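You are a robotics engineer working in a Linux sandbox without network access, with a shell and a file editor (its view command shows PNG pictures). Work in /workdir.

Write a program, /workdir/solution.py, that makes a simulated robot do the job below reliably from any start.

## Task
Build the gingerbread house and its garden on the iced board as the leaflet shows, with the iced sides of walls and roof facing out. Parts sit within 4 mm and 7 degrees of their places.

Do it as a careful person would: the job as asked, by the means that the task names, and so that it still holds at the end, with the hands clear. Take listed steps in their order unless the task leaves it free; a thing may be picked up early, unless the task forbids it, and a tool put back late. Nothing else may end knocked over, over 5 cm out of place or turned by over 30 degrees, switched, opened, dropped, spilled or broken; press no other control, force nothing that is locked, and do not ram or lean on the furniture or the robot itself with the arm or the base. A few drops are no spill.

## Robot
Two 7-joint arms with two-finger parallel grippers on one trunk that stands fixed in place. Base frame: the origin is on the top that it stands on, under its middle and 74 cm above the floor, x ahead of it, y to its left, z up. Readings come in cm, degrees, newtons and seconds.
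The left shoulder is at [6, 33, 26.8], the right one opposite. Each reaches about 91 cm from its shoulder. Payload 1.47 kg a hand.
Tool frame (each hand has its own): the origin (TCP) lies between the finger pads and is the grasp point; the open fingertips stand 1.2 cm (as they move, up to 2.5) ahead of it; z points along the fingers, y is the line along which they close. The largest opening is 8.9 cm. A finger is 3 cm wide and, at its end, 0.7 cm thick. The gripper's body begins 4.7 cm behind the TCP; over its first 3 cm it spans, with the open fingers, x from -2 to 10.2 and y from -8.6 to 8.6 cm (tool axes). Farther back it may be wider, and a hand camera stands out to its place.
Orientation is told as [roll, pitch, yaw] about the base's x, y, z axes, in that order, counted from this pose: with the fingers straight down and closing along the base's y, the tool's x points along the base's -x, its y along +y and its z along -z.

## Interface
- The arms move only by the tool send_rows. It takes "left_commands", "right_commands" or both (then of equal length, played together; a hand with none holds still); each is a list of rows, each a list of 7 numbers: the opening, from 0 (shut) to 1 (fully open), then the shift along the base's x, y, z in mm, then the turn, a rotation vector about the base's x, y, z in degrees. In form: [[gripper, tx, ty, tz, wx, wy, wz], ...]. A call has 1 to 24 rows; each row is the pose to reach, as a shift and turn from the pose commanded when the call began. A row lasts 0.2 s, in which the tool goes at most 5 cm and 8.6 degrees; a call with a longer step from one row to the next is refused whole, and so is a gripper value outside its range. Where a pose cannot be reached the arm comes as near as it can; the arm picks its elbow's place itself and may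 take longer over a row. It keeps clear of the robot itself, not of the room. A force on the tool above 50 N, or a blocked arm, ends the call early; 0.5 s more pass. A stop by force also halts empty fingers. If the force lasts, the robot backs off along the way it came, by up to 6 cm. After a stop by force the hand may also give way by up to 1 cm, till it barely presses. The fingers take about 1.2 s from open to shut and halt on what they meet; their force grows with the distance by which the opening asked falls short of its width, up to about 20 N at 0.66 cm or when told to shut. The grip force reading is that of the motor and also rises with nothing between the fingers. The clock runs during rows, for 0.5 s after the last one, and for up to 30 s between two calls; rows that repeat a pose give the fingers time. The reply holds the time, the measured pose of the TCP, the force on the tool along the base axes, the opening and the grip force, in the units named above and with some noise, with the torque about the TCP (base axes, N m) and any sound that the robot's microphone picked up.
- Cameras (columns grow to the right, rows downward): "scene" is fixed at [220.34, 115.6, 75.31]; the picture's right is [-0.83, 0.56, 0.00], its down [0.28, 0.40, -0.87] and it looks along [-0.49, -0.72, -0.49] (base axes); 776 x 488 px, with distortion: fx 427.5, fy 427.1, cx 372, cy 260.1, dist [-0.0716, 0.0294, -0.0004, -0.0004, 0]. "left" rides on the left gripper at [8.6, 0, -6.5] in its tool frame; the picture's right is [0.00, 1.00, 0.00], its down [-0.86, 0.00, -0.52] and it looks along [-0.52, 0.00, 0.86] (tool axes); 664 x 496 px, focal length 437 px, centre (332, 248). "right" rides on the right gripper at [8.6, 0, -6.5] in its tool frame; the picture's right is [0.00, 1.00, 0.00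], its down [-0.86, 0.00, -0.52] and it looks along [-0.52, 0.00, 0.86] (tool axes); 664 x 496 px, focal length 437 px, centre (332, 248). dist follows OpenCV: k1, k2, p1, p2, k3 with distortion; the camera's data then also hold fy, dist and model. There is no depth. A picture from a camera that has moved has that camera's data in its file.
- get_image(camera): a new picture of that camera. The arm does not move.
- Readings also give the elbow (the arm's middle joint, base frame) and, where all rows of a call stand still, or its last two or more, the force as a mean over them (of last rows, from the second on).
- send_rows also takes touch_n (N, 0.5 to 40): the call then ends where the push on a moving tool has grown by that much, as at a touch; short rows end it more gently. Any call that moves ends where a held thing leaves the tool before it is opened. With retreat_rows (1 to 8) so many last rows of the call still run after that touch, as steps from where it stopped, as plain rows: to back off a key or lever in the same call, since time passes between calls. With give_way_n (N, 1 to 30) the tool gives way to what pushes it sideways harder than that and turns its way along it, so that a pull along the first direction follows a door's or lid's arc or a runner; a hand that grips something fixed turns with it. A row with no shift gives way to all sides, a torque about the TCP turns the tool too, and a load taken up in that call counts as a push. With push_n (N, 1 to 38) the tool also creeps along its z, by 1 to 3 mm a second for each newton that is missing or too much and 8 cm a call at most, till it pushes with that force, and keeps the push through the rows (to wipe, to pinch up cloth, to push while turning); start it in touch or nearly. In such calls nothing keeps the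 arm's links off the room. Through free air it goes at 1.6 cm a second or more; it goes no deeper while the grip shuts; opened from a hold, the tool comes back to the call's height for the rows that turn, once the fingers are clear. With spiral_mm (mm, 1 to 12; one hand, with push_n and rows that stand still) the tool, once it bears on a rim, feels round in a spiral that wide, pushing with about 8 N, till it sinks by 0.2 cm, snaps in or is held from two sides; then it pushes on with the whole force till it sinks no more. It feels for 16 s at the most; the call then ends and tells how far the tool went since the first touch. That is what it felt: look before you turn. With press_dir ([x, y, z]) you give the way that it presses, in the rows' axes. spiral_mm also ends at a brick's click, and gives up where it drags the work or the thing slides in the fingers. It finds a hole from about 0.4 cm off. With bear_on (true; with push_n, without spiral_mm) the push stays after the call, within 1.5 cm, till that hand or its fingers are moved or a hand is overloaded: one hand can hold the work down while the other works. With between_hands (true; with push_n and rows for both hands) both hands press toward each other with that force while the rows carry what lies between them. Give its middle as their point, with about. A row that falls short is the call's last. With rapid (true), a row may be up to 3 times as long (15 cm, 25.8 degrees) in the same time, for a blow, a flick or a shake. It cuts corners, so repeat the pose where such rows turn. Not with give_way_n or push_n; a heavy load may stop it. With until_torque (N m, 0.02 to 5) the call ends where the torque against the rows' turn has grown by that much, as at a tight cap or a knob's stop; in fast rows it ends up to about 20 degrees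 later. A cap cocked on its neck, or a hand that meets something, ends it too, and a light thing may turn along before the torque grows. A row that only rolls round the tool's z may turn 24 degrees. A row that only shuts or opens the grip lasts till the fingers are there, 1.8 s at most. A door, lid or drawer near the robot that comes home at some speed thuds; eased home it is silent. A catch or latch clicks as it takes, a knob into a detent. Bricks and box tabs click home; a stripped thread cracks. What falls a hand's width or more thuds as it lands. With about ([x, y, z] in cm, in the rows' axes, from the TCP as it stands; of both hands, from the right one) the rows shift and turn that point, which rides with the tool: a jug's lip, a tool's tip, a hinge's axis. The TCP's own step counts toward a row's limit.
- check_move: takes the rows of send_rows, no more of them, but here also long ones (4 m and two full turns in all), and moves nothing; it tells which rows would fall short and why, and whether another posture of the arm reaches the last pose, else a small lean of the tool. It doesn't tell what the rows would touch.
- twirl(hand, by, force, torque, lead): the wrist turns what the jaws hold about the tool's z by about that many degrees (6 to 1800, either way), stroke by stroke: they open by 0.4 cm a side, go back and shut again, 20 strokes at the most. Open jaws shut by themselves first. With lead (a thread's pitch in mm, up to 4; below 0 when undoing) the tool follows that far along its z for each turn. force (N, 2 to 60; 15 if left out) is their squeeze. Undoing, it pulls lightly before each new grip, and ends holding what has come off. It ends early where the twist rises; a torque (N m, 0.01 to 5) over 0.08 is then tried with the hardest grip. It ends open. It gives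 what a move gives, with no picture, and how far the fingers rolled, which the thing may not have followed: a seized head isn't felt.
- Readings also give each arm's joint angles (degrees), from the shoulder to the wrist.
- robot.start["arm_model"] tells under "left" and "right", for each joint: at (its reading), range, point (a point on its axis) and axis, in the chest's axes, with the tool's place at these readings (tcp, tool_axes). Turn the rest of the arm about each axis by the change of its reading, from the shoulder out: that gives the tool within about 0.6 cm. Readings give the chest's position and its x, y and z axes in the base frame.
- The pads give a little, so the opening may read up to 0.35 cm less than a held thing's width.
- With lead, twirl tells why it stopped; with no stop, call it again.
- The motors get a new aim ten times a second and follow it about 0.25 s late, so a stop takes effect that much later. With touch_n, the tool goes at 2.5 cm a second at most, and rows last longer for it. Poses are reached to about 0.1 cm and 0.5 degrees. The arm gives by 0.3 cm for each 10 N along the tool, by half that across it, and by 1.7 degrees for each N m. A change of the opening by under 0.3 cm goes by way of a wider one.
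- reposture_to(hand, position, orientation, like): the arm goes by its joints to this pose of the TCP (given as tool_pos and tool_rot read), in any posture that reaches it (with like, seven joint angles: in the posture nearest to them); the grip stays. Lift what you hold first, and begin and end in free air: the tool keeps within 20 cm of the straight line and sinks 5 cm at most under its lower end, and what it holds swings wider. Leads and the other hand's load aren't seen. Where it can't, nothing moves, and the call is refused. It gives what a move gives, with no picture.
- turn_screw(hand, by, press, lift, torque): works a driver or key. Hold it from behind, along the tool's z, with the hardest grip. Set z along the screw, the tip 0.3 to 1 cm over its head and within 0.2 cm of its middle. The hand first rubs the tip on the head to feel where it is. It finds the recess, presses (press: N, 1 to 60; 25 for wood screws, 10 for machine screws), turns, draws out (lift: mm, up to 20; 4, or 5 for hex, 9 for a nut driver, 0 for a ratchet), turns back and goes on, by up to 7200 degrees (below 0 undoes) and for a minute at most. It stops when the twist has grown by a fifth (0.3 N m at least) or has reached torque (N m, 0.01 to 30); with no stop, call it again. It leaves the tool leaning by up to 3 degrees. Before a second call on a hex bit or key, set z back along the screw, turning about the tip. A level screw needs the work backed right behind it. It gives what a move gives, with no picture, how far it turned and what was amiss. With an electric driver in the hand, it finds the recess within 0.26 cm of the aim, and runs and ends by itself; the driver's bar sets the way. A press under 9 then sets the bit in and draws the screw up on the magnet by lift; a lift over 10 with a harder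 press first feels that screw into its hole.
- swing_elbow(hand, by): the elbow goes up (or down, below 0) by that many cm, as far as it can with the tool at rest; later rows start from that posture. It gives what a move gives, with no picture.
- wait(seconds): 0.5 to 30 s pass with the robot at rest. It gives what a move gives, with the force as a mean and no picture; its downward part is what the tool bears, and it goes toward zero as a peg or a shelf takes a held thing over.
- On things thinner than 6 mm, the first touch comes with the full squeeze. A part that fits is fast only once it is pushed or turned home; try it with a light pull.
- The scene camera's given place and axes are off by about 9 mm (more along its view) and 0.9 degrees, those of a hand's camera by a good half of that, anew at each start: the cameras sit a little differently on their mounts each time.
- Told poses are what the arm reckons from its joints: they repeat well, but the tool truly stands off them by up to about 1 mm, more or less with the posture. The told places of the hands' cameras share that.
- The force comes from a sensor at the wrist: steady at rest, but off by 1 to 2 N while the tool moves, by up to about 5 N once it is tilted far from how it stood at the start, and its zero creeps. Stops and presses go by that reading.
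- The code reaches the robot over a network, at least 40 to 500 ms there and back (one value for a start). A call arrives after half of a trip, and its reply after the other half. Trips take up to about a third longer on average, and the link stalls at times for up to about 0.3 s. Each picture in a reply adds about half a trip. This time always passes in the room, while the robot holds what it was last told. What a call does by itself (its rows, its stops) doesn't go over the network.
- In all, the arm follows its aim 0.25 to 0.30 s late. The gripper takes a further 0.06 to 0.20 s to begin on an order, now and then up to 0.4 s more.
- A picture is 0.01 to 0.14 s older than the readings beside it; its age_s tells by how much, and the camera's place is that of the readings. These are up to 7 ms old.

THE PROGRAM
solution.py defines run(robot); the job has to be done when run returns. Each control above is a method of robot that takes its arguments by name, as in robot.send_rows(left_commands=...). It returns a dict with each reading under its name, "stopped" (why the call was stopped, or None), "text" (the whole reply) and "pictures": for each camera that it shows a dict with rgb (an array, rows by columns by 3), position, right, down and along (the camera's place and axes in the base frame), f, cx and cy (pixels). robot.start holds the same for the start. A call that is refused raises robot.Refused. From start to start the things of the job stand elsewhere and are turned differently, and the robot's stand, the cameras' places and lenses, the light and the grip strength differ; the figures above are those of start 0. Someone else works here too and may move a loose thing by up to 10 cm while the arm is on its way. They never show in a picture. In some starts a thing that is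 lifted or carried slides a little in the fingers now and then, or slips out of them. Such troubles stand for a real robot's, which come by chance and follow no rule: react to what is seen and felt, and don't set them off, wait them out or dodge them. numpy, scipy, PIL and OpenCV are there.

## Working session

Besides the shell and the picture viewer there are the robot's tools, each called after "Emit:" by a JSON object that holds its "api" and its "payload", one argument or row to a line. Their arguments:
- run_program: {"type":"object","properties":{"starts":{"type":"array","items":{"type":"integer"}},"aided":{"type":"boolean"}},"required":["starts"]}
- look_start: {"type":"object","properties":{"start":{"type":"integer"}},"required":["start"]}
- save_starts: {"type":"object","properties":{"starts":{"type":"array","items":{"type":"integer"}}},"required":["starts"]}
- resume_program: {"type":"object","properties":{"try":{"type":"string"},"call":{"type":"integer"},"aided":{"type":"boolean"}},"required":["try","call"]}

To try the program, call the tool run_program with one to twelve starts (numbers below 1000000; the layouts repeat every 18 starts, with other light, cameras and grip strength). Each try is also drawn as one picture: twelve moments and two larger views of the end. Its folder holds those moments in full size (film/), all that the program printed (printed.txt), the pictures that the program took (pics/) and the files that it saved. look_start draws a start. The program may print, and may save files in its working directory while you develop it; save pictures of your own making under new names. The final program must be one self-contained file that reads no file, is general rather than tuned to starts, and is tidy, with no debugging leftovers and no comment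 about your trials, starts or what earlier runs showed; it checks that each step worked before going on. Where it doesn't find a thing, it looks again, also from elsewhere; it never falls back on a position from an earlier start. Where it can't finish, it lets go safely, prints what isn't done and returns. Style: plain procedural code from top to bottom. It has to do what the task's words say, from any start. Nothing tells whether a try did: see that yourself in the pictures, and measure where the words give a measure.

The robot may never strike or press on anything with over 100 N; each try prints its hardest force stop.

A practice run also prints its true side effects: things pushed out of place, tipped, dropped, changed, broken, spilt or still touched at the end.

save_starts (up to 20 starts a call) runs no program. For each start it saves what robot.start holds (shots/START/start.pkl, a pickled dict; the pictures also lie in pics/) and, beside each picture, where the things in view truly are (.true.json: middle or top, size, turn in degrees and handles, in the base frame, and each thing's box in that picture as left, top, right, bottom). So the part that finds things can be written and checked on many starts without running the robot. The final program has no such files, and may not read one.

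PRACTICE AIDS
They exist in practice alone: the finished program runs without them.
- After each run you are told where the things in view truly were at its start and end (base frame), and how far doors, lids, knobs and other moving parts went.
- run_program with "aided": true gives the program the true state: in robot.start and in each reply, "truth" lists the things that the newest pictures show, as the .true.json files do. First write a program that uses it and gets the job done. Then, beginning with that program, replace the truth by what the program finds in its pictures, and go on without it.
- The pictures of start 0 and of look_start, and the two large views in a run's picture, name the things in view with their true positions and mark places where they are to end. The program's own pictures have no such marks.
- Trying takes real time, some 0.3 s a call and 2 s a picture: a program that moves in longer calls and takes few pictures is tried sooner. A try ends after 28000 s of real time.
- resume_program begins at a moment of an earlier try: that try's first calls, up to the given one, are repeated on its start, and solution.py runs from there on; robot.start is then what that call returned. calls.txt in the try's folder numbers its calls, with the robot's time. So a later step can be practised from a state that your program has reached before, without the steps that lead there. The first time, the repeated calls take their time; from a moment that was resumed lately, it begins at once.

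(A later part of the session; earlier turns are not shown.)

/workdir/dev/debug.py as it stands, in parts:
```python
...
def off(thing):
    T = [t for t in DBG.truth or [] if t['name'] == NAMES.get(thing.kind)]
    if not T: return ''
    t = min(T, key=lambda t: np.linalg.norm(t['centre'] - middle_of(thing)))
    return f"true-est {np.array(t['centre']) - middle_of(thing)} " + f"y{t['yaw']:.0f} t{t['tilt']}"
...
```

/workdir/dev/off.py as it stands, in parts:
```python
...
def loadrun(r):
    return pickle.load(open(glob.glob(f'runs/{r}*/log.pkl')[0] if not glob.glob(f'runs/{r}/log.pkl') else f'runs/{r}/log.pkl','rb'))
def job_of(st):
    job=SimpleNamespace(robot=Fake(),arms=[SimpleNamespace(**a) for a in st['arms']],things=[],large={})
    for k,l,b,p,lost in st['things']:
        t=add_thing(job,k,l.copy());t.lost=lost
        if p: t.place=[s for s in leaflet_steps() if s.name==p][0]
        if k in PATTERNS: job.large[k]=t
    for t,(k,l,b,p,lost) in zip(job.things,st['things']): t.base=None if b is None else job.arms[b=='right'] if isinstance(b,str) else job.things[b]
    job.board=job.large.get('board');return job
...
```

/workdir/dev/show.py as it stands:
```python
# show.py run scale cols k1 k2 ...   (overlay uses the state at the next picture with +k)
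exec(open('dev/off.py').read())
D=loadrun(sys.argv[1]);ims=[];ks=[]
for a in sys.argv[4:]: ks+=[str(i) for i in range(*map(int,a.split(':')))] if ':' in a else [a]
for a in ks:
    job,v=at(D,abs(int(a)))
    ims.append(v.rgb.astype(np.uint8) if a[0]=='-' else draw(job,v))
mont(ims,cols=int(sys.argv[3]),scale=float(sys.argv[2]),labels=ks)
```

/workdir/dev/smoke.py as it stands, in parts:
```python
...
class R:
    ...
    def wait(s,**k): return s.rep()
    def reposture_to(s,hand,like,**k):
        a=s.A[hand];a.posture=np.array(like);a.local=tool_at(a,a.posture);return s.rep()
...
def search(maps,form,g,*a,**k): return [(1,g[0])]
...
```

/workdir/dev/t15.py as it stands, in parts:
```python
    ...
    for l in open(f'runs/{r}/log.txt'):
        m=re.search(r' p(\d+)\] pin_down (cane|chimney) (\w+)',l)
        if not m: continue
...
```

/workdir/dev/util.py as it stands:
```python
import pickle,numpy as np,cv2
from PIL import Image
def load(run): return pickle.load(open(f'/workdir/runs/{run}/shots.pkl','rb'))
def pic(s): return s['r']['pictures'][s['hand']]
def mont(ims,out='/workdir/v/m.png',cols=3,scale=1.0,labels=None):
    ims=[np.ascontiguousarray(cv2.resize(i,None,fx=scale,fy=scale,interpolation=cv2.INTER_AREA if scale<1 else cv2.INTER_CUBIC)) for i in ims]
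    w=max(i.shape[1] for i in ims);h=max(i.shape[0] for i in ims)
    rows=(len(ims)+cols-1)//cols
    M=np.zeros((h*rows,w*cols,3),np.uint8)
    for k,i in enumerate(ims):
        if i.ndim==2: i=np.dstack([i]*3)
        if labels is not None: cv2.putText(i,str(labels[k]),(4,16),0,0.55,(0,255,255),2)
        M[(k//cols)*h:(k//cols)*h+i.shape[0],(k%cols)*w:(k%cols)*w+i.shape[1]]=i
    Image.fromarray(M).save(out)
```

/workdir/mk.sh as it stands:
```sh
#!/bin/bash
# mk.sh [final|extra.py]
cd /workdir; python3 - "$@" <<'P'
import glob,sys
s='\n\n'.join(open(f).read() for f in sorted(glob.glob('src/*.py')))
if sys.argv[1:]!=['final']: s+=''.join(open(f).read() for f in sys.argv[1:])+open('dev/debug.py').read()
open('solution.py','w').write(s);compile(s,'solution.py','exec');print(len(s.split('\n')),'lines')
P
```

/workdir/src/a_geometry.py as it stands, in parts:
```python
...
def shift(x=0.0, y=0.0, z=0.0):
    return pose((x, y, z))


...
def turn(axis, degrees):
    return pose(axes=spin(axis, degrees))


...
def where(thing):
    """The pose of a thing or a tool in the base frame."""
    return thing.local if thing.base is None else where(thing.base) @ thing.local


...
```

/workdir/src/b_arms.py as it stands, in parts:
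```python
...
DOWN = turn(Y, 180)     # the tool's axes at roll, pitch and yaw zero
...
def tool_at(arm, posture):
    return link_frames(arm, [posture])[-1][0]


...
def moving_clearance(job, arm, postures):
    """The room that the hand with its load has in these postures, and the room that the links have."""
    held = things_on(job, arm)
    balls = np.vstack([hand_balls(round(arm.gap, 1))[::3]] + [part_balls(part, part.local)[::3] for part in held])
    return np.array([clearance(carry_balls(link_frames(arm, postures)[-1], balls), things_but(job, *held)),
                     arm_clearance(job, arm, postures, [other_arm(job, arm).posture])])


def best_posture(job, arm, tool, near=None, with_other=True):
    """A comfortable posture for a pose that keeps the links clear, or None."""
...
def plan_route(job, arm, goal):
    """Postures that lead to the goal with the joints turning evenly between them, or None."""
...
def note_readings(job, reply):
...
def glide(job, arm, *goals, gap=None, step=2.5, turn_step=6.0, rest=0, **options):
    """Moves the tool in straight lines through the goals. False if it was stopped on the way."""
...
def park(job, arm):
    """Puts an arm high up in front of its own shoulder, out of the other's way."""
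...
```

View /workdir/runs/029_start24/film.png

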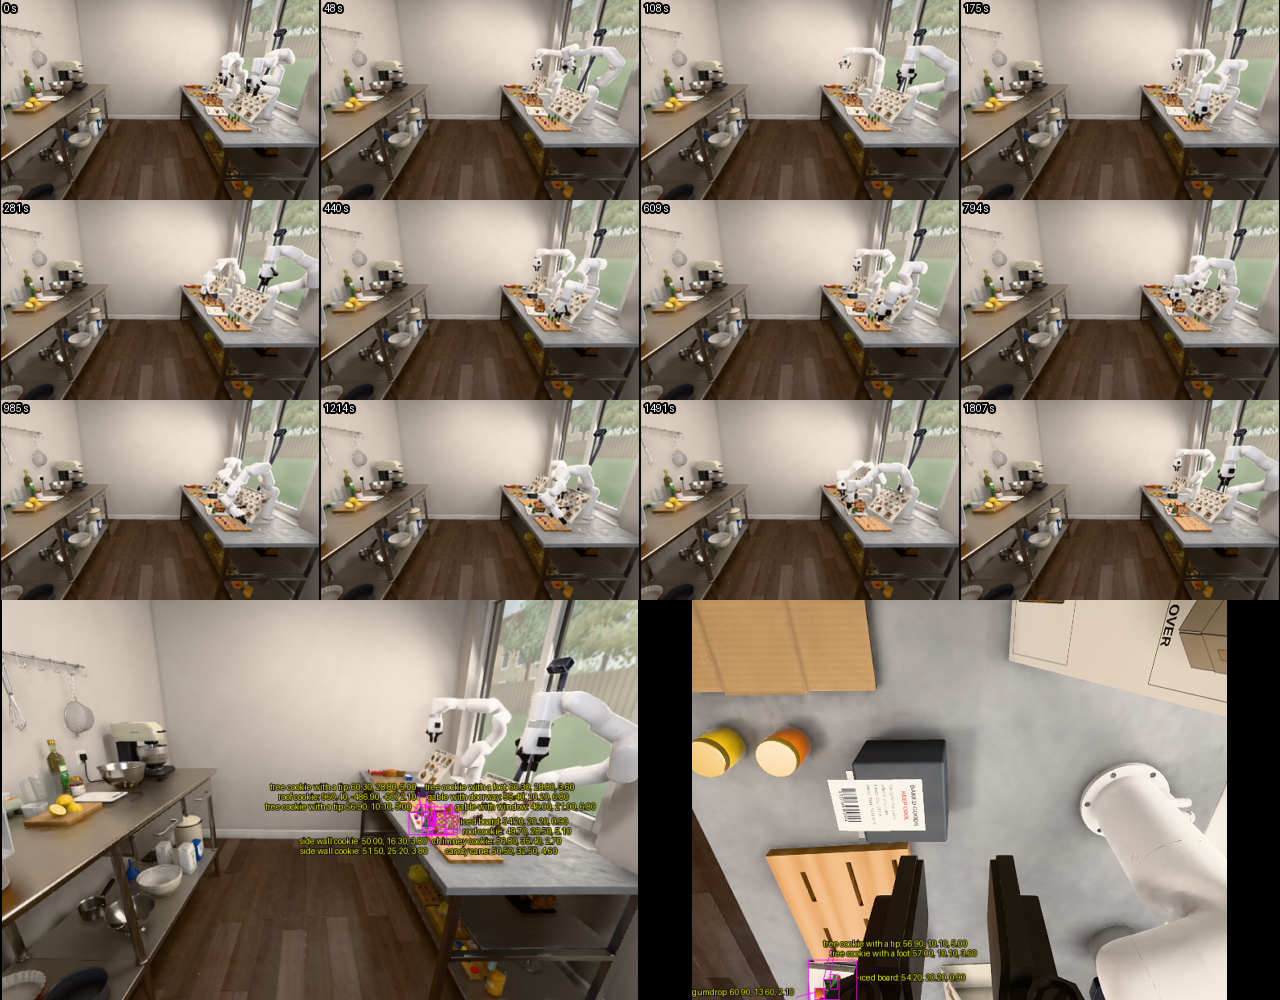

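```bash
cd /workdir && cat dev/lg.sh; dev/lg.sh 029_start24 "zzzz" | awk '/FILL gumdrop 1/{f=1;next} f{print} /FILL gumdrop 3/{exit}' | cut -c1-230
```

```text
#!/bin/bash
# lg.sh run [egrep -v pattern]
cat runs/$1/log.txt | grep -Ev "${2:-zzzz}" | sed -E 's/ [0-9]+s\/[0-9]+ / /; s/ +/ /g; s/\[ /[/g; s/ \]/]/g; s/([ [-])0\./\1./g; s/true-est/Δ/; s/stopped in row/row/; s/\((left|right) hand\)//; s/send_rows //; s/ cpu [0-9.]+//; s/ : touch//; s/plan_move //; s/, / /g' | awk '!s[$0]++' | cut -c1-170
[1063 p229] next_move ===== gumdrop 2 gumdrop 2 left w 1.80 .00 1.20 2.11 gap 3.20 2.30 hover 2.20
[1067 p230] fit fit_deck garden rack [230] 73/73 [-.01 .03 .02 . -. -.03] 
[1067 p230] fit still_there purple gumdrop [230] 38/38 [.04 .01 -. . -. .] Δ [2.28 -28.53 -1.13] y-160 t0
[1071 p231] agree reach_round purple gumdrop [231] 42/42
[1080 p231] grip True calls 9 1.72 1.54 3.50 | 1 2 4
[1081 p231] take True .10 Δ [2.32 -28.49 -7.12] y-160 t0
[1083 p231] holding False 1.49 .10
[1085 p231] holding False 1.49 .00
[1085 p231] put False Δ [2.31 -28.48 1.2] y-160 t0
[1086 p231] stop reposture_to left [58.57 41.98 11.64] [-.6 -.2 -.5] 1.49 .10 stopped : the held thing left the tool 
[1086 p231] travel FAILED left [-17.5 19.4 8.4 111.4 -3.7 49.2 -156.9] [-14.37 15.12 5.45 108.12 1.89 61.99 -150.]
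[1090 p233] agree settle purple gumdrop [232 233] 87/89
[1090 p233] fit settle purple gumdrop [232 233] 16/65 [-.17 -.09 . -. -. -1.76] Δ [2.82 -25.86 -1.15] y-160 t0
[1090 p233] agree settle purple gumdrop [232 233] 11/65
[1090 p233] fit settle purple gumdrop [232 233] 69/89 [. .14 -.01 . . -.15] Δ [2.64 -26.1 -.59] y-160 t0
[1090 p233] agree settle purple gumdrop [232 233] 58/89
[1090 p233] fit settle purple gumdrop [232 233] 86/89 [. -.01 -.01 . . .17] Δ [2.64 -25.94 -.59] y-160 t0
[1090 p233] agree settle purple gumdrop [232 233] 82/89
[1090 p233] agree settle purple gumdrop [232 233] 88/89
[1090 p233] pin_down purple gumdrop True [58.26 39.44 2.69] [. -1. -.] Δ [2.64 -25.94 -.59] y-160 t0
[1090 p233] find_again purple gumdrop True Δ [2.64 -25.94 -.59] y-160 t0
[1090 p233] next_move ===== gumdrop 2 gumdrop 2 left w 1.80 .00 1.20 1.70 gap 3.20 2.30 hover 2.20
[1093 p234] fit fit_deck garden rack [234] 186/186 [-.02 .01 .02 .01 .02 -.05] 
[1093 p234] fit still_there purple gumdrop [234] 38/38 [-.01 -. -. -. . .] Δ [2.35 -40.52 -1.15] y-160 t0
[1097 p235] agree reach_round purple gumdrop [235] 42/42
[1108 p235] grip True calls 11 1.72 1.54 3.70 | 2 2 4
[1109 p235] take True 3.90 Δ [2.31 -40.47 -7.18] y-160 t0
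[1114 p237] fit fit_deck board [237] 51/57 [. -.01 -.01 . -. -.14] Δ [-.15 -.06 .04] y80 t0
[1114 p237] fit fit_deck board [236] 65/79 [.01 -.08 .02 . -.02 .24] Δ [-.16 .03 .01] y80 t0
[1114 p237] hold [237 236] 17/19 14/14 [-.01 -.03 -.04] Δ [-.73 -3.72 -5.13] y-160 t0
[1119 p237] line_up [.05 3.84]
[1120 p237] stop left [61.6 17.05 4.55] [-.5 -.1 -.1] 1.72 3.60 row 17 
[1120 p237] push_home True [-.05 -.01 .05]
[1122 p239] fit fit_deck board [238] 34/41 [-.03 -. -.01 -. .01 .03] Δ [-.12 -.05 .05] y80 t0
[1122 p239] fit fit_deck board [239] 26/40 [-.02 .05 .01 . -. .13] Δ [-.09 -.11 .05] y80 t0
[1122 p239] hold [238 239] 10/10 0/0 [.04 .01 .01] Δ [-.72 -3.56 .03] y-160 t0
[1128 p241] put True Δ [-.69 -3.56 .09] y-160 t0
[1128 p241] fit fit_deck board [240] 40/47 [. . .01 -. -. .02] Δ [-.12 -.05 .04] y80 t0
[1128 p241] fit fit_deck board [241] 51/64 [.01 -.01 .03 . -.01 .17] Δ [-.13 -.04 .03] y80 t0
[1128 p241] fit seen_at purple gumdrop [240 241] 38/39 [-.02 .01 .02 .36 .32 .13] Δ [-.67 -3.57 .08] y-160 t0
[1128 p241] sits_right True Δ [-.69 -3.56 .09] y-160 t0
[1128 p241] FILL gumdrop 2 True
[1128 p241] next_move ===== gumdrop 3 garden rack0 left w 1.80 2.00 4.41 5.44 gap 3.20 3.20 hover 1
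[1132 p242] fit still_there purple gumdrop [242] 45/45 [.01 -.05 -. . . -.] Δ [2.63 -25.89 -.59] y-160 t0
[1136 p243] agree reach_round purple gumdrop [243] 43/46
[1139 p243] grip True calls 3 1.75 1.62 3.70 | 3
[1140 p243] take True 3.20 Δ [2.7 -25.79 -6.53] y-160 t0
[1144 p245] fit fit_deck garden rack [245] 126/126 [.03 -.02 -.02 -.01 .01 .01] 
[1144 p245] fit fit_deck garden rack [244] 242/262 [-.04 -.02 .04 -.05 -.02 .06] 
[1144 p245] hold [245 244] 14/21 6/6 [-. . .17] Δ [9.86 -47.09 -4.49] y-160 t0
[1150 p245] line_up [-1.23 3.43]
[1151 p245] stop left [52.01 59.65 4.99] [-.6 -.4 -.4] 1.75 3.50 row 5 
[1151 p245] push_home True [.01 .04 .01]
[1153 p247] fit fit_deck garden rack [246] 107/107 [-.01 -.02 .01 -.01 -.01 -.02] 
[1153 p247] fit fit_deck garden rack [247] 229/250 [-.05 .01 .02 -.04 -.02 .07] 
[1153 p247] hold [246 247] 14/21 6/6 [-.01 .01 .19] Δ [9.79 -47.05 -.55] y-160 t0
[1159 p249] put True Δ [9.81 -47. -.57] y-160 t0
[1159 p249] next_move ===== gumdrop 3 garden rack0.0 left w 1.80 2.00 3.83 5.54 gap 3.20 3.20 hover 1.00
[1162 p250] fit fit_deck garden rack [250] 102/102 [.02 .03 -.04 .01 . .03] 
[1162 p250] fit still_there purple gumdrop [250] 44/44 [.1 .04 -. -. -. .] Δ [9.7 -47.07 -.53] y-160 t0
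[1166 p251] agree reach_round purple gumdrop [251] 45/47
[1173 p251] grip True calls 7 1.75 1.58 3.30 | 2 4
[1174 p251] take True 3.90 Δ [9.74 -47.03 -6.54] y-160 t0
[1177 p251] stop reposture_to right [46.13 33.54 16.71] [.1 -.1 -.1] 2.08 .00 None ['heard: crash']
[1179 p253] fit fit_deck garden rack [253] 26/26 [-.06 -.05 .01 . . -.01] 
[1179 p253] fit fit_deck garden rack [252] 101/119 [-.06 .08 .03 -.02 . .08] 
[1179 p253] hold [253 252] 21/21 26/27 [.03 .04 .42] Δ [2.3 -28.33 -5.07] y-160 t0
[1183 p253] line_up [-.43 3.67]
[1184 p253] stop left [58.55 43.83 5.24] [-.1 -.2 -.8] 1.75 3.90 row 4 
[1184 p253] push_home True [.02 -.04 .11]
[1186 p255] fit fit_deck garden rack [254] 24/24 [-.03 -.03 .03 -. . .06] 
[1186 p255] fit fit_deck garden rack [255] 66/96 [.02 .09 .01 -.02 -. .] 
[1186 p255] hold [254 255] 12/12 24/24 [-.01 .01 .38] Δ [2.35 -28.3 -1.21] y-160 t0
[1192 p257] put True Δ [2.39 -28.34 -1.13] y-160 t0
[1192 p257] next_move ===== gumdrop 3 gumdrop 3 left w 1.80 .00 1.20 1.86 gap 3.20 2.30 hover 2.20
[1195 p258] fit fit_deck garden rack [258] 39/44 [.03 .08 -. .01 .01 -.06] 
[1195 p258] fit still_there purple gumdrop [258] 38/38 [.06 -.06 -. -. -. .] Δ [2.3 -28.36 -1.12] y-160 t0
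[1199 p259] agree reach_round purple gumdrop [259] 40/42
[1206 p259] grip True calls 7 1.75 1.58 3.80 | 2 4
[1207 p259] take True 3.70 Δ [2.33 -28.33 -7.11] y-160 t0
[1208 p259] stop reposture_to left [61.39 31.67 21.98] [-.4 -.1 -.7] 1.52 .00 stopped : the held thing left the tool ['heard: thud']
[1211 p259] holding False 1.52 .00
[1213 p259] holding False 1.52 .10
[1213 p259] put False Δ [-1.26 -7.06 1.2] y-160 t0
[1217 p261] agree settle purple gumdrop [260 261] 0/4
[1217 p261] fit settle purple gumdrop [260 261] 0/33 [. . . . . .] Δ [-1.21 -6.65 .65] y-160 t0
[1217 p261] agree settle purple gumdrop [260 261] 0/33
[1217 p261] fit settle purple gumdrop [260 261] 0/0 [. . . . . .] Δ [-1.21 -6.65 1.2] y-160 t0
[1217 p261] agree settle purple gumdrop [260 261] 0/0
[1217 p261] pin_down purple gumdrop False [62.11 20.25 1.45] [. . 1.] Δ [-1.21 -6.65 .65] y-160 t0
[1223 p264] agree settle purple gumdrop [263 264] 82/84
[1223 p264] fit settle purple gumdrop [263 264] 28/70 [.24 -.01 -. . . -1.75] Δ [-1.23 -21.77 .65] y-160 t0
[1223 p264] agree settle purple gumdrop [263 264] 21/70
[1223 p264] fit settle purple gumdrop [263 264] 74/84 [-.09 -.27 . -. . -.26] Δ [-.89 -21.51 1.2] y-160 t0
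[1223 p264] agree settle purple gumdrop [263 264] 65/84
[1223 p264] fit settle purple gumdrop [263 264] 81/84 [-. . . -. -. -.1] Δ [-.98 -21.79 1.2] y-160 t0
[1223 p264] agree settle purple gumdrop [263 264] 78/84
[1223 p264] pin_down purple gumdrop True [61.88 35.39 .9] [. -1. -.] Δ [-.98 -21.79 1.2] y-160 t0
[1223 p264] find_again purple gumdrop True Δ [-.98 -21.79 1.2] y-160 t0
[1223 p264] next_move ===== gumdrop 3 NONE
[1227 p266] agree settle purple gumdrop [265 266] 81/82
[1227 p266] fit settle purple gumdrop [265 266] 28/70 [.24 -.05 . . . -.88] Δ [-1.21 -21.74 .65] y-160 t0
[1227 p266] agree settle purple gumdrop [265 266] 22/70
[1227 p266] fit settle purple gumdrop [265 266] 71/83 [-.08 -.28 -. . . .15] Δ [-.9 -21.52 1.2] y-160 t0
[1227 p266] agree settle purple gumdrop [265 266] 62/83
[1227 p266] fit settle purple gumdrop [265 266] 78/82 [.01 -.01 -. -. -. .48] Δ [-.99 -21.78 1.2] y-160 t0
[1227 p266] agree settle purple gumdrop [265 266] 73/82
[1227 p266] pin_down purple gumdrop True [61.89 35.38 .9] [. -1. -.] Δ [-.99 -21.78 1.2] y-160 t0
[1227 p266] find_again purple gumdrop True Δ [-.99 -21.78 1.2] y-160 t0
[1227 p266] next_move ===== gumdrop 3 NONE
[1227 p266] FILL gumdrop 3 False
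```

```bash
cd /workdir && sed -n '1150,1195p' runs/029_start24/calls.txt | cut -c1-330; cat dev/off.py
```

```text
1150 1563.9 s send_rows
1151 1564.0 s get_image
1152 1564.1 s get_image
1153 1565.7 s send_rows
1154 1568.1 s send_rows
1155 1569.3 s send_rows
1156 1569.3 s get_image
1157 1569.5 s get_image
1158 1574.6 s reposture_to
1159 1600.5 s reposture_to
1160 1601.5 s send_rows
1161 1601.5 s get_image
1162 1602.7 s send_rows
1163 1605.9 s send_rows
1164 1607.5 s send_rows
1165 1607.5 s get_image
1166 1608.8 s send_rows
1167 1609.9 s wait
1168 1611.0 s wait
1169 1612.2 s send_rows
1170 1613.4 s send_rows
1171 1614.4 s wait
1172 1615.5 s wait
1173 1617.3 s send_rows
1174 1619.1 s reposture_to
1175 1620.8 s reposture_to
1176 1625.4 s reposture_to
1177 1625.5 s get_image
1178 1625.6 s get_image
1179 1627.0 s send_rows
1180 1628.0 s send_rows
1181 1628.8 s send_rows
1182 1629.5 s send_rows
1183 1630.8 s send_rows
1184 1630.9 s get_image
1185 1631.0 s get_image
1186 1632.6 s send_rows
1187 1635.1 s send_rows
1188 1636.2 s send_rows
1189 1636.3 s get_image
1190 1636.5 s get_image
1191 1640.2 s reposture_to
1192 1643.5 s reposture_to
1193 1644.5 s send_rows
1194 1644.5 s get_image
1195 1645.7 s send_rows
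import sys,time; sys.path.insert(0,'dev')
from util import *
import glob
for f in sorted(glob.glob('src/*.py')): exec(open(f).read())
np.set_printoptions(precision=2,suppress=True,linewidth=170)
class Fake:
    def get_image(self,camera): return dict(pictures={camera:self.p})
def mkjob(d):
    job=SimpleNamespace(robot=Fake(),arms=[load_arm(d,h) for h in('left','right')],things=[]);note_readings(job,d);return job
def mkview(job,l):
    p=dict(l['pic']);p['rgb']=cv2.imdecode(p['rgb'],1);job.robot.p=p
    arm=job.arms[l['hand']=='right'];arm.gap=l['gap'];arm.local=l['tool'];arm.posture=l['q']
    v=take_picture(job,arm);v.name=l['name'];return v
def yaw(T): return angle_about(Z,X,T[:3,0])
def draw(job,v,things=None,sc=1,crop=None):
    im=cv2.resize(v.rgb.astype(np.uint8),None,fx=sc,fy=sc,interpolation=cv2.INTER_CUBIC)
    for t in things or job.things:
        if t.kind in('trunk','clutter','room'):continue
        P=carry(where(t),next(edges_of(v,t,3.5)))
        P=P[~hidden(v.eye,P,things_but(job,t)+v.hands)]
        for q in (project(v,P)+.5)*sc-.5:
            if abs(q).max()<5000: cv2.circle(im,tuple(np.round(q).astype(int).tolist()),1 if sc>1 else 0,(0,0,255),-1)
    if crop:
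        q=((project(v,point_of(where(things[0]),things[0].shape.middle)))*sc).astype(int);q=np.clip(q,crop,np.array(im.shape[1::-1])-crop)
        im=im[q[1]-crop:q[1]+crop,q[0]-crop:q[0]+crop]
    return im
def loadrun(r):
    return pickle.load(open(glob.glob(f'runs/{r}*/log.pkl')[0] if not glob.glob(f'runs/{r}/log.pkl') else f'runs/{r}/log.pkl','rb'))
def job_of(st):
    job=SimpleNamespace(robot=Fake(),arms=[SimpleNamespace(**a) for a in st['arms']],things=[],large={})
    for k,l,b,p,lost in st['things']:
        t=add_thing(job,k,l.copy());t.lost=lost
        if p: t.place=[s for s in leaflet_steps() if s.name==p][0]
        if k in PATTERNS: job.large[k]=t
    for t,(k,l,b,p,lost) in zip(job.things,st['things']): t.base=None if b is None else job.arms[b=='right'] if isinstance(b,str) else job.things[b]
    job.board=job.large.get('board');return job
def at(D,k):
    l=D['log'][k];job=job_of(l['state']);p=dict(l['pic']);p['rgb']=cv2.imdecode(p['rgb'],1)[...,::-1].copy();job.robot.p=p
    v=take_picture(job,job.arms[l['hand']=='right']);v.truth=l['truth'];v.name=l['name'];return job,v
```

```bash
cd /workdir && python3 dev/show.py 029_start24 0.6 3 244 248 249 252 255 257 && ls runs/029_start24 runs/029_start24/film
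```

```text
runs/029_start24:
calls.txt
film
film.png
log.pkl
log.txt
pics
printed.txt
solution.py

runs/029_start24/film:
00_0s.png
01_48s.png
02_108s.png
03_175s.png
04_281s.png
05_440s.png
06_609s.png
07_794s.png
08_985s.png
09_1214s.png
10_1491s.png
11_1807s.png
```

View /workdir/v/m.png

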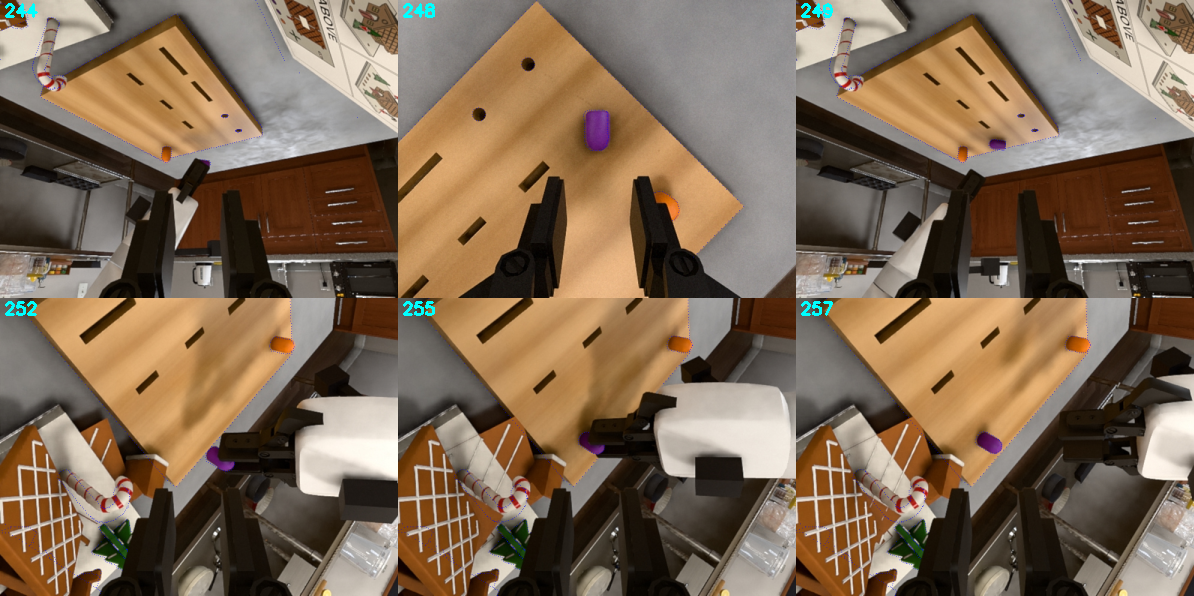

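```bash
cd /workdir && cat > dev/t22.py <<'E'
exec(open('dev/off.py').read())
D=loadrun('029_start24')
j0=job_of(D['log'][251]['state']);j1=job_of(D['log'][252]['state'])
a0,a1=j0.arms[1],j1.arms[1]
print(a0.posture,a1.posture, where(a0)[:3,3], where(a1)[:3,3])
print('left',j0.arms[0].posture,j1.arms[0].posture)
for q in np.linspace(a0.posture,a1.posture,12):
    T=tool_at(a0,q);print(T[:3,3],T[:3,2],moving_clearance(j1,a1,[q]))
goal=a1.posture;a1.posture=a0.posture
print(plan_route(j1,a1,goal))
for k in (249,251,252,253,255):
    print(k,[(t['name'][:9],np.round(t['centre'],1).tolist()) for t in D['log'][k]['truth'] if t['name'][:4] in('roof','chim','gabl')])
E
python3 dev/t22.py
```

```text
[-70.3 -34.8  20.7 119.2  11.9  93.7  37.6] [ 47.2  43.7  11.9  85.9 -33.4   6.4 -69.3] [ 30.06 -52.03  38.79] [46.13 33.54 16.71]
left [ -2.6  54.6 -10.9  79.4 -38.   87.6 139.3] [-20.6  30.5  -1.9 100.3  31.7  65.2  50. ]
[ 30.06 -52.09  38.81] [ 0.  0. -1.] [3. 3.]
[ 35.86 -52.76  38.71] [ 0.04 -0.07 -1.  ] [3. 3.]
[ 42.6  -51.74  38.25] [ 0.1  -0.12 -0.99] [3. 3.]
[ 49.76 -48.64  37.41] [ 0.18 -0.15 -0.97] [3. 3.]
[ 56.71 -43.27  36.19] [ 0.27 -0.15 -0.95] [3. 3.]
[ 62.76 -35.58  34.56] [ 0.36 -0.12 -0.92] [3. 3.]
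[ 67.16 -25.76  32.54] [ 0.45 -0.05 -0.89] [3. 3.]
[ 69.23 -14.25  30.11] [ 0.51  0.05 -0.86] [3. 3.]
[68.41 -1.69 27.3 ] [ 0.54  0.18 -0.82] [3. 3.]
[64.32 11.11 24.11] [ 0.54  0.32 -0.78] [3. 3.]
[56.83 23.17 20.57] [ 0.48  0.47 -0.74] [3. 3.]
[46.13 33.5  16.73] [ 0.37  0.61 -0.7 ] [3. 3.]
[array([ 47.2,  43.7,  11.9,  85.9, -33.4,   6.4, -69.3])]
249 [('gable wit', [54.5, 20.1, 6.2]), ('gable wit', [46.7, 21.5, 6.2]), ('chimney c', [50.9, 20.7, 13.6]), ('roof cook', [50.2, 17.5, 9.5]), ('roof cook', [51.4, 24.0, 9.5])]
251 [('gable wit', [54.5, 20.1, 6.2]), ('gable wit', [46.7, 21.5, 6.2]), ('chimney c', [50.9, 20.7, 13.6]), ('roof cook', [50.2, 17.5, 9.5]), ('roof cook', [51.4, 24.0, 9.5])]
252 [('gable wit', [55.4, 20.2, 6.8]), ('gable wit', [46.0, 21.0, 6.8]), ('chimney c', [56.8, 35.4, 2.7]), ('roof cook', [960.4, -486.9, -6072.1]), ('roof cook', [49.7, 28.5, 5.1])]
253 [('gable wit', [55.4, 20.2, 6.8]), ('gable wit', [46.0, 21.0, 6.8]), ('chimney c', [56.8, 35.4, 2.7]), ('roof cook', [960.4, -486.9, -6072.1]), ('roof cook', [49.7, 28.5, 5.1])]
255 [('gable wit', [55.4, 20.2, 6.8]), ('gable wit', [46.0, 21.0, 6.8]), ('chimney c', [56.8, 35.4, 2.7]), ('roof cook', [960.4, -486.9, -6072.1]), ('roof cook', [49.7, 28.5, 5.1])]
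```

```bash
cd /workdir && grep -h "posture off" runs/029_*/log.txt runs/028_*/log.txt | awk '{print $NF}' | sort -n | tr '\n' ' '; echo; grep -h REFUSED runs/029_*/log.txt | sed -E 's/^\[[^]]*\] //' | sed -E 's/[0-9.]+/N/g' | sort | uniq -c; dev/lg.sh 029_start26 "fit |agree|hold |line_up|grip" | sed -n '1,400p' | grep -nE "REFUSED|travel|posture off|stop rep|next_move|blocked|force" | cut -c1-250 | tail -75
```

```text
15.11 15.22 15.28 15.37 15.44 15.98 16.38 17.00 17.18 17.38 17.48 17.68 17.77 17.85 18.58 18.78 19.80 20.00 20.60 21.79 22.65 25.66 30.63 39.84 74.37 87.80 124.23 186.40 
     39 REFUSED reposture_to it found no way there; nothing moved
14:[81 p28] next_move ===== gable with the window gable with the window right w .70 .00 .00 .83 gap 2.10 2.10 hover 2.20
21:[125 p35] next_move ===== left wall left wall right w .70 .00 .00 1.54 gap 2.10 2.10 hover 9.20
32:[187 p46] next_move ===== right wall right wall right w .70 .00 .00 .82 gap 2.10 2.10 hover 9.20
40:[242 p53] next_move ===== gable with the doorway gable with the doorway right w .70 .00 .00 .80 gap 2.10 2.10 hover 8.20
47:[288 p60] next_move ===== door door right w .70 1.50 1.50 2.39 gap 2.10 2.10 hover 11.20
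54:[336 p67] next_move ===== left roof left roof right w .70 .00 .20 1.14 gap 2.10 2.10 hover 2.20
56:[362 p68] posture off right 15.44
62:[378 p74] next_move ===== right roof right roof right w .70 .50 4.10 4.48 gap 2.10 1.20 hover 2.20
69:[421 p81] next_move ===== chimney chimney right w 2.56 .50 .50 1.18 gap 3.96 3.96 hover 2.20
76:[457 p89] next_move ===== left tree foot left tree foot left w .60 .00 .00 .93 gap 2.00 2.00 hover 2.20
78:[488 p90] REFUSED reposture_to it found no way there; nothing moved
79:[490 p90] REFUSED reposture_to it found no way there; nothing moved
80:[491 p90] REFUSED reposture_to it found no way there; nothing moved
81:[494 p90] REFUSED reposture_to it found no way there; nothing moved
82:[495 p90] REFUSED reposture_to it found no way there; nothing moved
83:[497 p90] REFUSED reposture_to it found no way there; nothing moved
84:[498 p90] stop left [43.49 -6.44 27.2] [.0 .1 -.4] .60 2.40 row 3 : the force on the tool passed its limit at 61 N (the readings are from after the stop) (hand on the oth
85:[498 p90] travel FAILED left [-5.9 9.6 52.5 105.2 1. 59.8 -3.6] [38.17 34.41 6.96 89.61 -4.82 56.22 2.]
87:[498 p90] next_move ===== None garden rack1.2000000000000002 left w .60 .00 .00 1.16 gap None 2.00 hover 2.20
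88:[499 p90] REFUSED reposture_to it found no way there; nothing moved
92:[522 p96] next_move ===== left tree foot left tree foot right w .60 .00 .00 .90 gap 2.00 2.00 hover 2.20
99:[566 p103] next_move ===== right tree foot right tree foot right w .60 .00 .00 .88 gap 2.00 2.00 hover 2.20
106:[608 p110] next_move ===== left tree tip left tree tip left w .60 .00 1.46 2.66 gap 2.00 2.00 hover 5.75
107:[611 p110] posture off right 15.98
108:[612 p110] posture off right 17.38
115:[662 p117] next_move ===== right tree tip right tree tip right w .60 .00 1.46 2.29 gap 2.00 2.00 hover 5.75
122:[710 p124] next_move ===== left candy cane garden rack0 left w .96 .00 1.55 7.25 gap 2.36 1.46 hover 1
124:[726 p126] REFUSED reposture_to it found no way there; nothing moved
128:[747 p132] next_move ===== left candy cane garden rack1.2 left w .96 .60 2.14 3.48 gap 1.46 2.36 hover 2.20
130:[766 p134] REFUSED reposture_to it found no way there; nothing moved
133:[798 p140] posture off right 17.48
135:[798 p140] next_move ===== left candy cane left candy cane left w .96 .50 .50 3.03 gap 2.36 2.36 hover 2.20
136:[799 p140] posture off right 18.58
148:[858 p151] next_move ===== right candy cane garden rack0 left w 8.10 2.50 4.00 8.23 gap 8.88 8.88 hover 1
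150:[871 p153] REFUSED reposture_to it found no way there; nothing moved
151:[873 p153] REFUSED reposture_to it found no way there; nothing moved
152:[874 p153] REFUSED reposture_to it found no way there; nothing moved
153:[876 p153] REFUSED reposture_to it found no way there; nothing moved
157:[896 p159] next_move ===== right candy cane garden rack1.2 left w .96 .60 2.14 3.48 gap 1.46 2.36 hover 2.20
158:[896 p159] travel FAILED left [2.5 -30.9 36.2 162. -155.5 -46.7 119.2] [25.55 -24.5 1.1 163.29 14.25 69.17 18.]
160:[896 p159] next_move ===== right candy cane garden rack1.2 left w .96 1.10 3.52 4.89 gap 1.46 2.36 hover 2.20
161:[896 p159] travel FAILED left [2.5 -30.9 36.2 162. -155.5 -46.7 119.2] [29.29 -27.22 -1.63 165.32 13.71 69.41 20.]
162:[896 p159] next_move ===== right candy cane garden rack1.2 left w .96 .60 4.14 5.48 gap 1.46 2.36 hover 2.20
163:[896 p159] next_move ===== right candy cane garden rack1.2 left w .96 1.00 2.53 5.63 gap 1.46 2.36 hover 2.20
165:[911 p161] REFUSED reposture_to it found no way there; nothing moved
172:[952 p171] posture off right 15.28
174:[952 p171] next_move ===== right candy cane right candy cane left w .96 .50 .50 4.52 gap 2.36 2.36 hover 2.20
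175:[953 p171] posture off right 17.18
182:[987 p178] next_move ===== gumdrop 1 gumdrop 1 right w 1.80 .00 1.20 1.82 gap 3.20 3.20 hover 2.20
189:[1016 p186] next_move ===== gumdrop 2 gumdrop 2 left w 1.80 .00 1.20 2.12 gap 3.20 2.30 hover 2.20
190:[1020 p186] posture off right 17.68
191:[1021 p186] posture off right 18.78
198:[1050 p194] next_move ===== gumdrop 3 gumdrop 3 right w 1.80 .00 1.20 1.93 gap 3.20 2.30 hover 2.20
205:[1080 p202] next_move ===== gumdrop 4 gumdrop 4 left w 1.80 .00 1.20 4.97 gap 3.20 2.30 hover 2.20
207:[1092 p204] REFUSED reposture_to it found no way there; nothing moved
208:[1093 p204] REFUSED reposture_to it found no way there; nothing moved
209:[1095 p204] REFUSED reposture_to it found no way there; nothing moved
210:[1096 p204] travel FAILED left [10.3 -10.5 15.3 147.8 -92.1 -4.8 34.7] [22.82 10.38 16.75 128.3 -4.6 41.81 58.]
212:[1096 p204] next_move ===== None garden rack0.0 left w 1.80 .00 .00 2.05 gap None 3.20 hover 1.00
213:[1097 p204] REFUSED reposture_to it found no way there; nothing moved
214:[1098 p204] REFUSED reposture_to it found no way there; nothing moved
215:[1099 p204] REFUSED reposture_to it found no way there; nothing moved
216:[1101 p204] REFUSED reposture_to it found no way there; nothing moved
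217:[1103 p204] REFUSED reposture_to it found no way there; nothing moved
218:[1105 p204] REFUSED reposture_to it found no way there; nothing moved
222:[1132 p210] next_move ===== gumdrop 4 gumdrop 4 right w 1.80 .00 1.20 1.93 gap 3.20 2.30 hover 2.20
230:[1169 p220] posture off right 22.65
231:[1170 p220] posture off right 25.66
```

```bash
cd /workdir && grep -n "61 N" runs/029_start26/log.txt | cut -c1-400; cat > dev/t22.py <<'E'
exec(open('dev/off.py').read())
D=loadrun('029_start26')
for k in (88,89,90,91,92):
    j=job_of(D['log'][k]['state']);print(k,D['log'][k]['n'],[(a.posture,where(a)[:3,3]) for a in j.arms])
j=job_of(D['log'][90]['state']);a=j.arms[0]
q=np.array([-5.9,9.6,52.5,105.2,1,59.8,-3.6]);print(tool_at(a,q)[:3,3],moving_clearance(j,a,[q]))
goal=np.array([38.17,34.41,6.96,89.61,-4.82,56.22,2.])
r=plan_route(j,a,goal);print(r)
s=a.posture
for g in r:
    for q in np.linspace(s,g,6): print(tool_at(a,q)[:3,3],moving_clearance(j,a,[q]))
    s=g
E
python3 dev/t22.py; sed -n '480,505p' runs/029_start26/calls.txt
```

```text
221:[498 711s/1076 p90]     stop send_rows left [43.49, -6.44, 27.2] [0.0, 0.1, -0.4] 0.60 2.40 stopped in row 3 (right hand): the force on the tool passed its limit at 61 N (the readings are from after the stop) (hand on the other arm) 
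88 455 [(array([ 38.9,   4.1, -19.5, 109.1,  35.8,  77. ,  68.2]), array([45.63,  5.12, 27.49])), (array([ 20.4,  -6.5,   3.1, 124.2,  20.2,  71.2,  60.5]), array([ 39.95, -10.43,  23.01]))]
89 456 [(array([ 38.9,   4.1, -19.5, 109.1,  35.8,  77. ,  68.2]), array([45.63,  5.12, 27.49])), (array([ 20.4,  -6.5,   3.1, 124.2,  20.2,  71.2,  60.5]), array([ 39.95, -10.43,  23.01]))]
90 460 [(array([ 39.7, -17.9,  10.8, 155.1,   4.9,  42.6,   1.6]), array([26.89,  7.99, 11.6 ])), (array([ 20.4,  -6.5,   3.1, 124.1,  20.2,  71.3,  60.5]), array([ 39.95, -10.42,  23.03]))]
91 505 [(array([ 36. , -16.2,  14.9, 155.1,   6.5,  41.1,   0.4]), array([26.87,  7.77, 10.71])), (array([35.4, 40.9,  5.3, 69. , 17.9, 97. , 38. ]), array([42.46,  7.84, 17.5 ]))]
92 506 [(array([ 36. , -16.2,  14.9, 155.1,   6.5,  41.1,   0.4]), array([26.87,  7.77, 10.71])), (array([35.4, 40.9,  5.3, 69. , 17.9, 97. , 38. ]), array([42.46,  7.84, 17.5 ]))]
[43.45 -6.4  27.19] [ 3.   -5.52]
[array([-26.88,   1.05,  74.87, 106.4 ,   0.3 ,  73.24,   2.  ]), array([38.17, 34.41,  6.96, 89.61, -4.82, 56.22,  2.  ])]
[26.89  8.03 11.6 ] [3. 3.]
[29.79  5.75 14.33] [3. 2.]
[32.09  3.27 17.  ] [ 3.  -1.5]
[34.1   0.8  20.04] [ 3.   -5.04]
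[36.06 -1.35 23.9 ] [ 3.   -4.22]
[38.11 -2.72 29.  ] [ 3.   -6.04]
[38.11 -2.72 29.  ] [ 3.   -6.04]
[41.19 -4.19 29.  ] [ 3.   -5.29]
[44.21 -5.65 26.48] [ 3.   -5.78]
[46.78 -7.1  21.94] [ 3.   -5.53]
[48.74 -8.31 16.3 ] [ 3.   -5.91]
[50.28 -9.22 10.75] [ 1.81 -7.19]
480 695.3 s send_rows
481 696.5 s send_rows
482 697.7 s send_rows
483 698.9 s send_rows
484 699.9 s send_rows
485 701.0 s wait
486 702.1 s wait
487 703.9 s send_rows
488 705.6 s reposture_to
489 707.2 s send_rows
490 708.6 s reposture_to
491 710.0 s reposture_to
492 711.3 s send_rows
493 712.8 s reposture_to
494 713.7 s reposture_to
495 715.6 s reposture_to
496 717.3 s reposture_to
497 724.2 s reposture_to
498 724.3 s get_image
499 724.4 s get_image
500 726.0 s send_rows
501 727.0 s send_rows
502 728.0 s send_rows
503 728.8 s send_rows
504 729.6 s send_rows
505 730.4 s send_rows
```

```bash
cd /workdir && grep "posture off" runs/029_*/log.txt runs/028_*/log.txt | awk '$NF>20' ; cat > dev/t22.py <<'E'
exec(open('dev/off.py').read())
import re
for f in sorted(glob.glob('runs/02[89]_*/log.txt')):
    L=[l for l in open(f) if 'posture off' in l and float(l.split()[-1])>20]
    if not L: continue
    D=pickle.load(open(f.replace('.txt','.pkl'),'rb'))
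    for l in L:
        k=int(re.search(r' p(\d+)\]',l)[1]);h=l.split()[-2]=='right';print(f[5:16],l.strip())
        for kk in (k,k+1):
            if kk<len(D['log']):
                a=D['log'][kk]['state']['arms'];print('    ',D['log'][kk]['n'],D['log'][kk]['name'],a[h]['posture'],a[h]['local'][:3,3],'other',a[1-h]['local'][:3,3])
    print(D['log'][0]['state']['arms'][0]['limits'].tolist()) if '028_start8' in f else 0
E
python3 dev/t22.py
```

```text
runs/029_start21/log.txt:[128 208s/306 p30]     posture off right 21.79
runs/029_start21/log.txt:[1232 1807s/3191 p258]     posture off left 87.80
runs/029_start26/log.txt:[1169 1750s/2950 p220]     posture off right 22.65
runs/029_start26/log.txt:[1170 1751s/2950 p220]     posture off right 25.66
runs/029_start29/log.txt:[742 1107s/1633 p138]     posture off left 20.60
runs/029_start33/log.txt:[384 697s/984 p73]     posture off right 74.37
runs/029_start33/log.txt:[407 735s/1034 p79]     posture off right 186.40
runs/029_start33/log.txt:[408 742s/1040 p79]     posture off right 124.23
runs/029_start33/log.txt:[669 1219s/1787 p115]     posture off left 30.63
runs/028_start17/log.txt:[101 182s/253 p30]     posture off right 39.84
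028_start17 [101 182s/253 p30]     posture off right 39.84
     90 reach_round [  26.9    4.1  -37.3  131.6    2.8   45.3 -103. ] [ 49.49 -40.98  12.45] other [30.08 51.99 38.85]
     104 look_at [ 43.    5.2  -4.2 117.8   0.3  57.  134. ] [43.72 -2.64 18.68] other [57.98  6.27 22.7 ]
029_start21 [128 208s/306 p30]     posture off right 21.79
     106 reach_round [  11.7   13.4  -19.4  119.2    5.9   48.2 -110.6] [ 55.47 -39.04  12.47] other [30.11 52.06 38.79]
     130 look_at [ 64.9  -1.8 -29.9 125.9  -0.9  55.8  34.5] [42.61 -7.45 18.62] other [45.25  7.78 24.64]
029_start21 [1232 1807s/3191 p258]     posture off left 87.80
     1224 reach_round [-15.3 -22.9  17.5 153.1   8.9  49.1 145.3] [38.4  31.88 14.47] other [ 30.06 -51.95  38.85]
     1234 look_at [  8.5   6.5  22.2 122.9  -9.7  47.9  56.6] [49.    9.64 15.74] other [ 30.05 -51.96  38.8 ]
029_start26 [1169 1750s/2950 p220]     posture off right 22.65
     1164 look_at [ 15.8 -17.3  14.2 121.8  -0.7  78.8 129.3] [ 38.79 -14.6   29.87] other [30.02 51.96 38.8 ]
029_start26 [1170 1751s/2950 p220]     posture off right 25.66
     1164 look_at [ 15.8 -17.3  14.2 121.8  -0.7  78.8 129.3] [ 38.79 -14.6   29.87] other [30.02 51.96 38.8 ]
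029_start29 [742 1107s/1633 p138]     posture off left 20.60
     737 reach_round [ 17.8  24.2 -35.8 132.9 -70.2  -9.3 -97.5] [57.11 41.34  4.77] other [ 30.06 -51.96  38.82]
     750 look_at [ 24.6  20.7  -8.8 123.5 -34.6  86.5 153.9] [39.72 38.33 11.01] other [25.79 19.31 22.31]
029_start33 [384 697s/984 p73]     posture off right 74.37
     373 reach_round [-27.9 -32.1  -6.9 119.7  -3.7  92.1  56.1] [ 30.06 -51.96  38.81] other [55.17 52.44  4.41]
     387 look_at [  67.3  -41.4    8.3  147.3  -26.6   55.9 -113.9] [22.49 -1.32 31.42] other [44.74  6.36 21.13]
029_start33 [407 735s/1034 p79]     posture off right 186.40
     405 look_anew [  67.4  -41.4    8.2  147.4  -26.6   55.8 -113.9] [22.5  -1.31 31.37] other [44.29  3.9  22.89]
     414 reach_round [-28.1 -32.1  -6.9 119.7  -3.7  92.2  56. ] [ 29.97 -52.    38.79] other [44.45 26.49 11.58]
029_start33 [408 742s/1040 p79]     posture off right 124.23
     405 look_anew [  67.4  -41.4    8.2  147.4  -26.6   55.8 -113.9] [22.5  -1.31 31.37] other [44.29  3.9  22.89]
     414 reach_round [-28.1 -32.1  -6.9 119.7  -3.7  92.2  56. ] [ 29.97 -52.    38.79] other [44.45 26.49 11.58]
029_start33 [669 1219s/1787 p115]     posture off left 30.63
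     667 look_anew [ 15.1   1.2 -33.5 135.4   1.   43.6 -63.9] [46.47 46.38 11.91] other [40.79 29.45 13.21]
     671 reach_round [  4.4   0.4 -38.8 143.2  48.4  41.4  62.3] [43.71 49.28  9.97] other [ 30.03 -52.02  38.86]
```

```bash
cd /workdir && cat dev/e25.py | head -20; cat > dev/e26.py <<'E'


def build(job, steps):
    import pickle
    rnd, rows = np.random.default_rng(1), []
    for arm in job.arms:
        glide(job, arm, shift(z=max(0, 35 - where(arm)[2, 3])) @ where(arm), step=4)
    for arm in job.arms: park(job, arm)
    arm = job.arms[1]
    def go(q):
        tool = tool_at(arm, q); q0 = arm.posture
        angles = Rotation.from_matrix((tool @ DOWN)[:3, :3]).as_euler("xyz", degrees=True)
        t0 = job.robot.wait(seconds=0.5)['time_s']
        try:
            r = job.robot.reposture_to(hand=arm.hand, position=tool[:3, 3].tolist(), orientation=angles.tolist(), like=q.tolist())
            note_readings(job, r); rows.append((q0, q, arm.posture, r['time_s'] - t0, r['text']))
        except job.robot.Refused as e:
            rows.append((q0, q, None, 0, str(e)))
    for k in range(70):
        q = None
        while q is None:
            tool = shift(rnd.uniform(20, 60), rnd.uniform(-55, 25), rnd.uniform(33, 42)) @ turn(Z, rnd.uniform(0, 360)) @ turn(Y, rnd.uniform(-35, 31)) @ DOWN
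            q = best_posture(job, arm, tool, arm.posture)
        n = 1 if k < 50 else int(np.abs(q - arm.posture)[:6].max() / 25) + 1
        for p in np.linspace(arm.posture, q, n + 1)[1:]: go(p)
    pickle.dump((rows, dict(vars(arm))), open('rows.pkl', 'wb'))
E
./mk.sh dev/e26.py
```

```text
_build = build
def build(job, steps):
    if not any(abs(job.robot.start.get('left_tool_pos')[0] - x) < 0.03 for x in (21.16, 42.61, 43.21)): return _build(job, steps)
    survey(job); robot = job.robot; out = open('grip.txt', 'w')
    sr = robot.send_rows; R = {}
    def s2(**k):
        r = sr(**k); R['r'] = r; R['crash'] = R.get('crash') or 'crash' in r['text']; return r
    robot.send_rows = s2
    for kind, i in (('tree foot', 0), ('tree foot', 1), ('tree tip', 0), ('tree tip', 1), ('door', 0), ('wall', 0)):
        part = [p for p in job.things if p.kind == kind][i]; R['crash'] = False
        move = plan_move(job, part, [s for s in steps if s.kind == kind][0]); arm = move.arm
        make_way_for(job, arm, move.first); travel(job, arm, move.first[0])
        if not reach_round(job, move): glide(job, arm, backed_off(where(arm), 8)); continue
        T = where(part) @ move.hold.tool; P = inverse(move.hold.tool)[:3, 3]; out.write(f'{kind} {arm.hand}\n')
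        a0 = 0.59 if 'tree' in kind else 0.635
        plan = [(0, a0, 12)] + [(d, a0, 7) for d in (0.12, -0.12, 0.24, -0.24)] + ([(0, 0.57, 12), (0, 0.55, 12), (0, 0.52, 12)] if 'tree' in kind else []) + [(d, a0, 5) for d in (0.36, -0.36)]
        for d, asked, n in plan:
            line_up(job, arm, T @ shift(y=d), P); o = []; y = where(arm)[:3, 1]
            e = difference(T, where(arm), P)
2070 lines
```

Emit:
{"api": "run_program", "payload": {
  "starts": [33],
  "aided": true
}}

```text
start 33: the program ran to its end; ended at 475 s after 229 calls; force stops 0; side effects: none; picture: runs/030_start33/film.png
truly, at the start (base frame, cm): iced board middle [48.3, 6.4, 0.9], turned 83.0 degrees; gable with doorway middle [45.0, -32.3, 6.2], turned 98.0 degrees; gable with window middle [37.6, -33.4, 6.2], turned 98.0 degrees; red door cookie middle [45.0, 39.5, 3.2], turned 90.0 degrees; chimney cookie middle [55.1, 52.1, 2.1], turned 79.0 degrees; side wall cookie middle [52.9, -31.1, 3.8], turned 98.0 degrees; roof cookie middle [42.9, -18.4, 4.4], turned 98.0 degrees; tree cookie with a foot middle [44.5, 26.5, 3.6], turned 90.0 degrees; tree cookie with a tip middle [38.5, 26.5, 3.8], turned 90.0 degrees; candy cane middle [62.6, 35.3, 0.5], turned 11.0 degrees; side wall cookie middle [50.9, -17.2, 3.8], turned 98.0 degrees; roof cookie middle [35.5, -19.5, 4.4], turned 98.0 degrees; tree cookie with a foot middle [44.5, 33.0, 3.6], turned 90.0 degrees; tree cookie with a tip middle [38.5, 33.0, 3.8], turned 90.0 degrees; candy cane middle [21.5, 36.9, 0.5], turned -79.0 degrees; gumdrop middle [53.5, 33.0, 3.3], turned 90.0 degrees
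truly, at the end (base frame, cm): iced board middle [48.3, 6.4, 0.9], turned 83.0 degrees; gable with doorway middle [45.0, -32.3, 6.2], turned 98.0 degrees; gable with window middle [37.6, -33.4, 6.2], turned 98.0 degrees; red door cookie middle [45.0, 39.5, 3.2], turned 90.0 degrees; chimney cookie middle [55.1, 52.1, 2.1], turned 79.0 degrees; side wall cookie middle [52.9, -31.1, 3.8], turned 98.0 degrees; roof cookie middle [42.9, -18.4, 4.4], turned 98.0 degrees; tree cookie with a foot middle [44.5, 26.5, 3.6], turned 90.0 degrees; tree cookie with a tip middle [38.5, 26.5, 3.8], turned 90.0 degrees; candy cane middle [62.6, 35.3, 0.5], turned 11.0 degrees; side wall cookie middle [50.9, -17.2, 3.8], turned 98.0 degrees; roof cookie middle [35.5, -19.5, 4.4], turned 98.0 degrees; tree cookie with a foot middle [44.5, 33.0, 3.6], turned 90.0 degrees; tree cookie with a tip middle [38.5, 33.0, 3.8], turned 90.0 degrees; candy cane middle [21.5, 36.9, 0.5], turned -79.0 degrees; gumdrop middle [53.5, 33.0, 3.3], turned 90.0 degrees
Not done: gable with the window, left wall, right wall, gable with the doorway, door, left roof, right roof, chimney, left tree foot, right tree foot, left tree tip, right tree tip, left candy cane, right candy cane, gumdrop 1, gumdrop 2, gumdrop 3, gumdrop 4
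[229 475s/518 p-1] END
```

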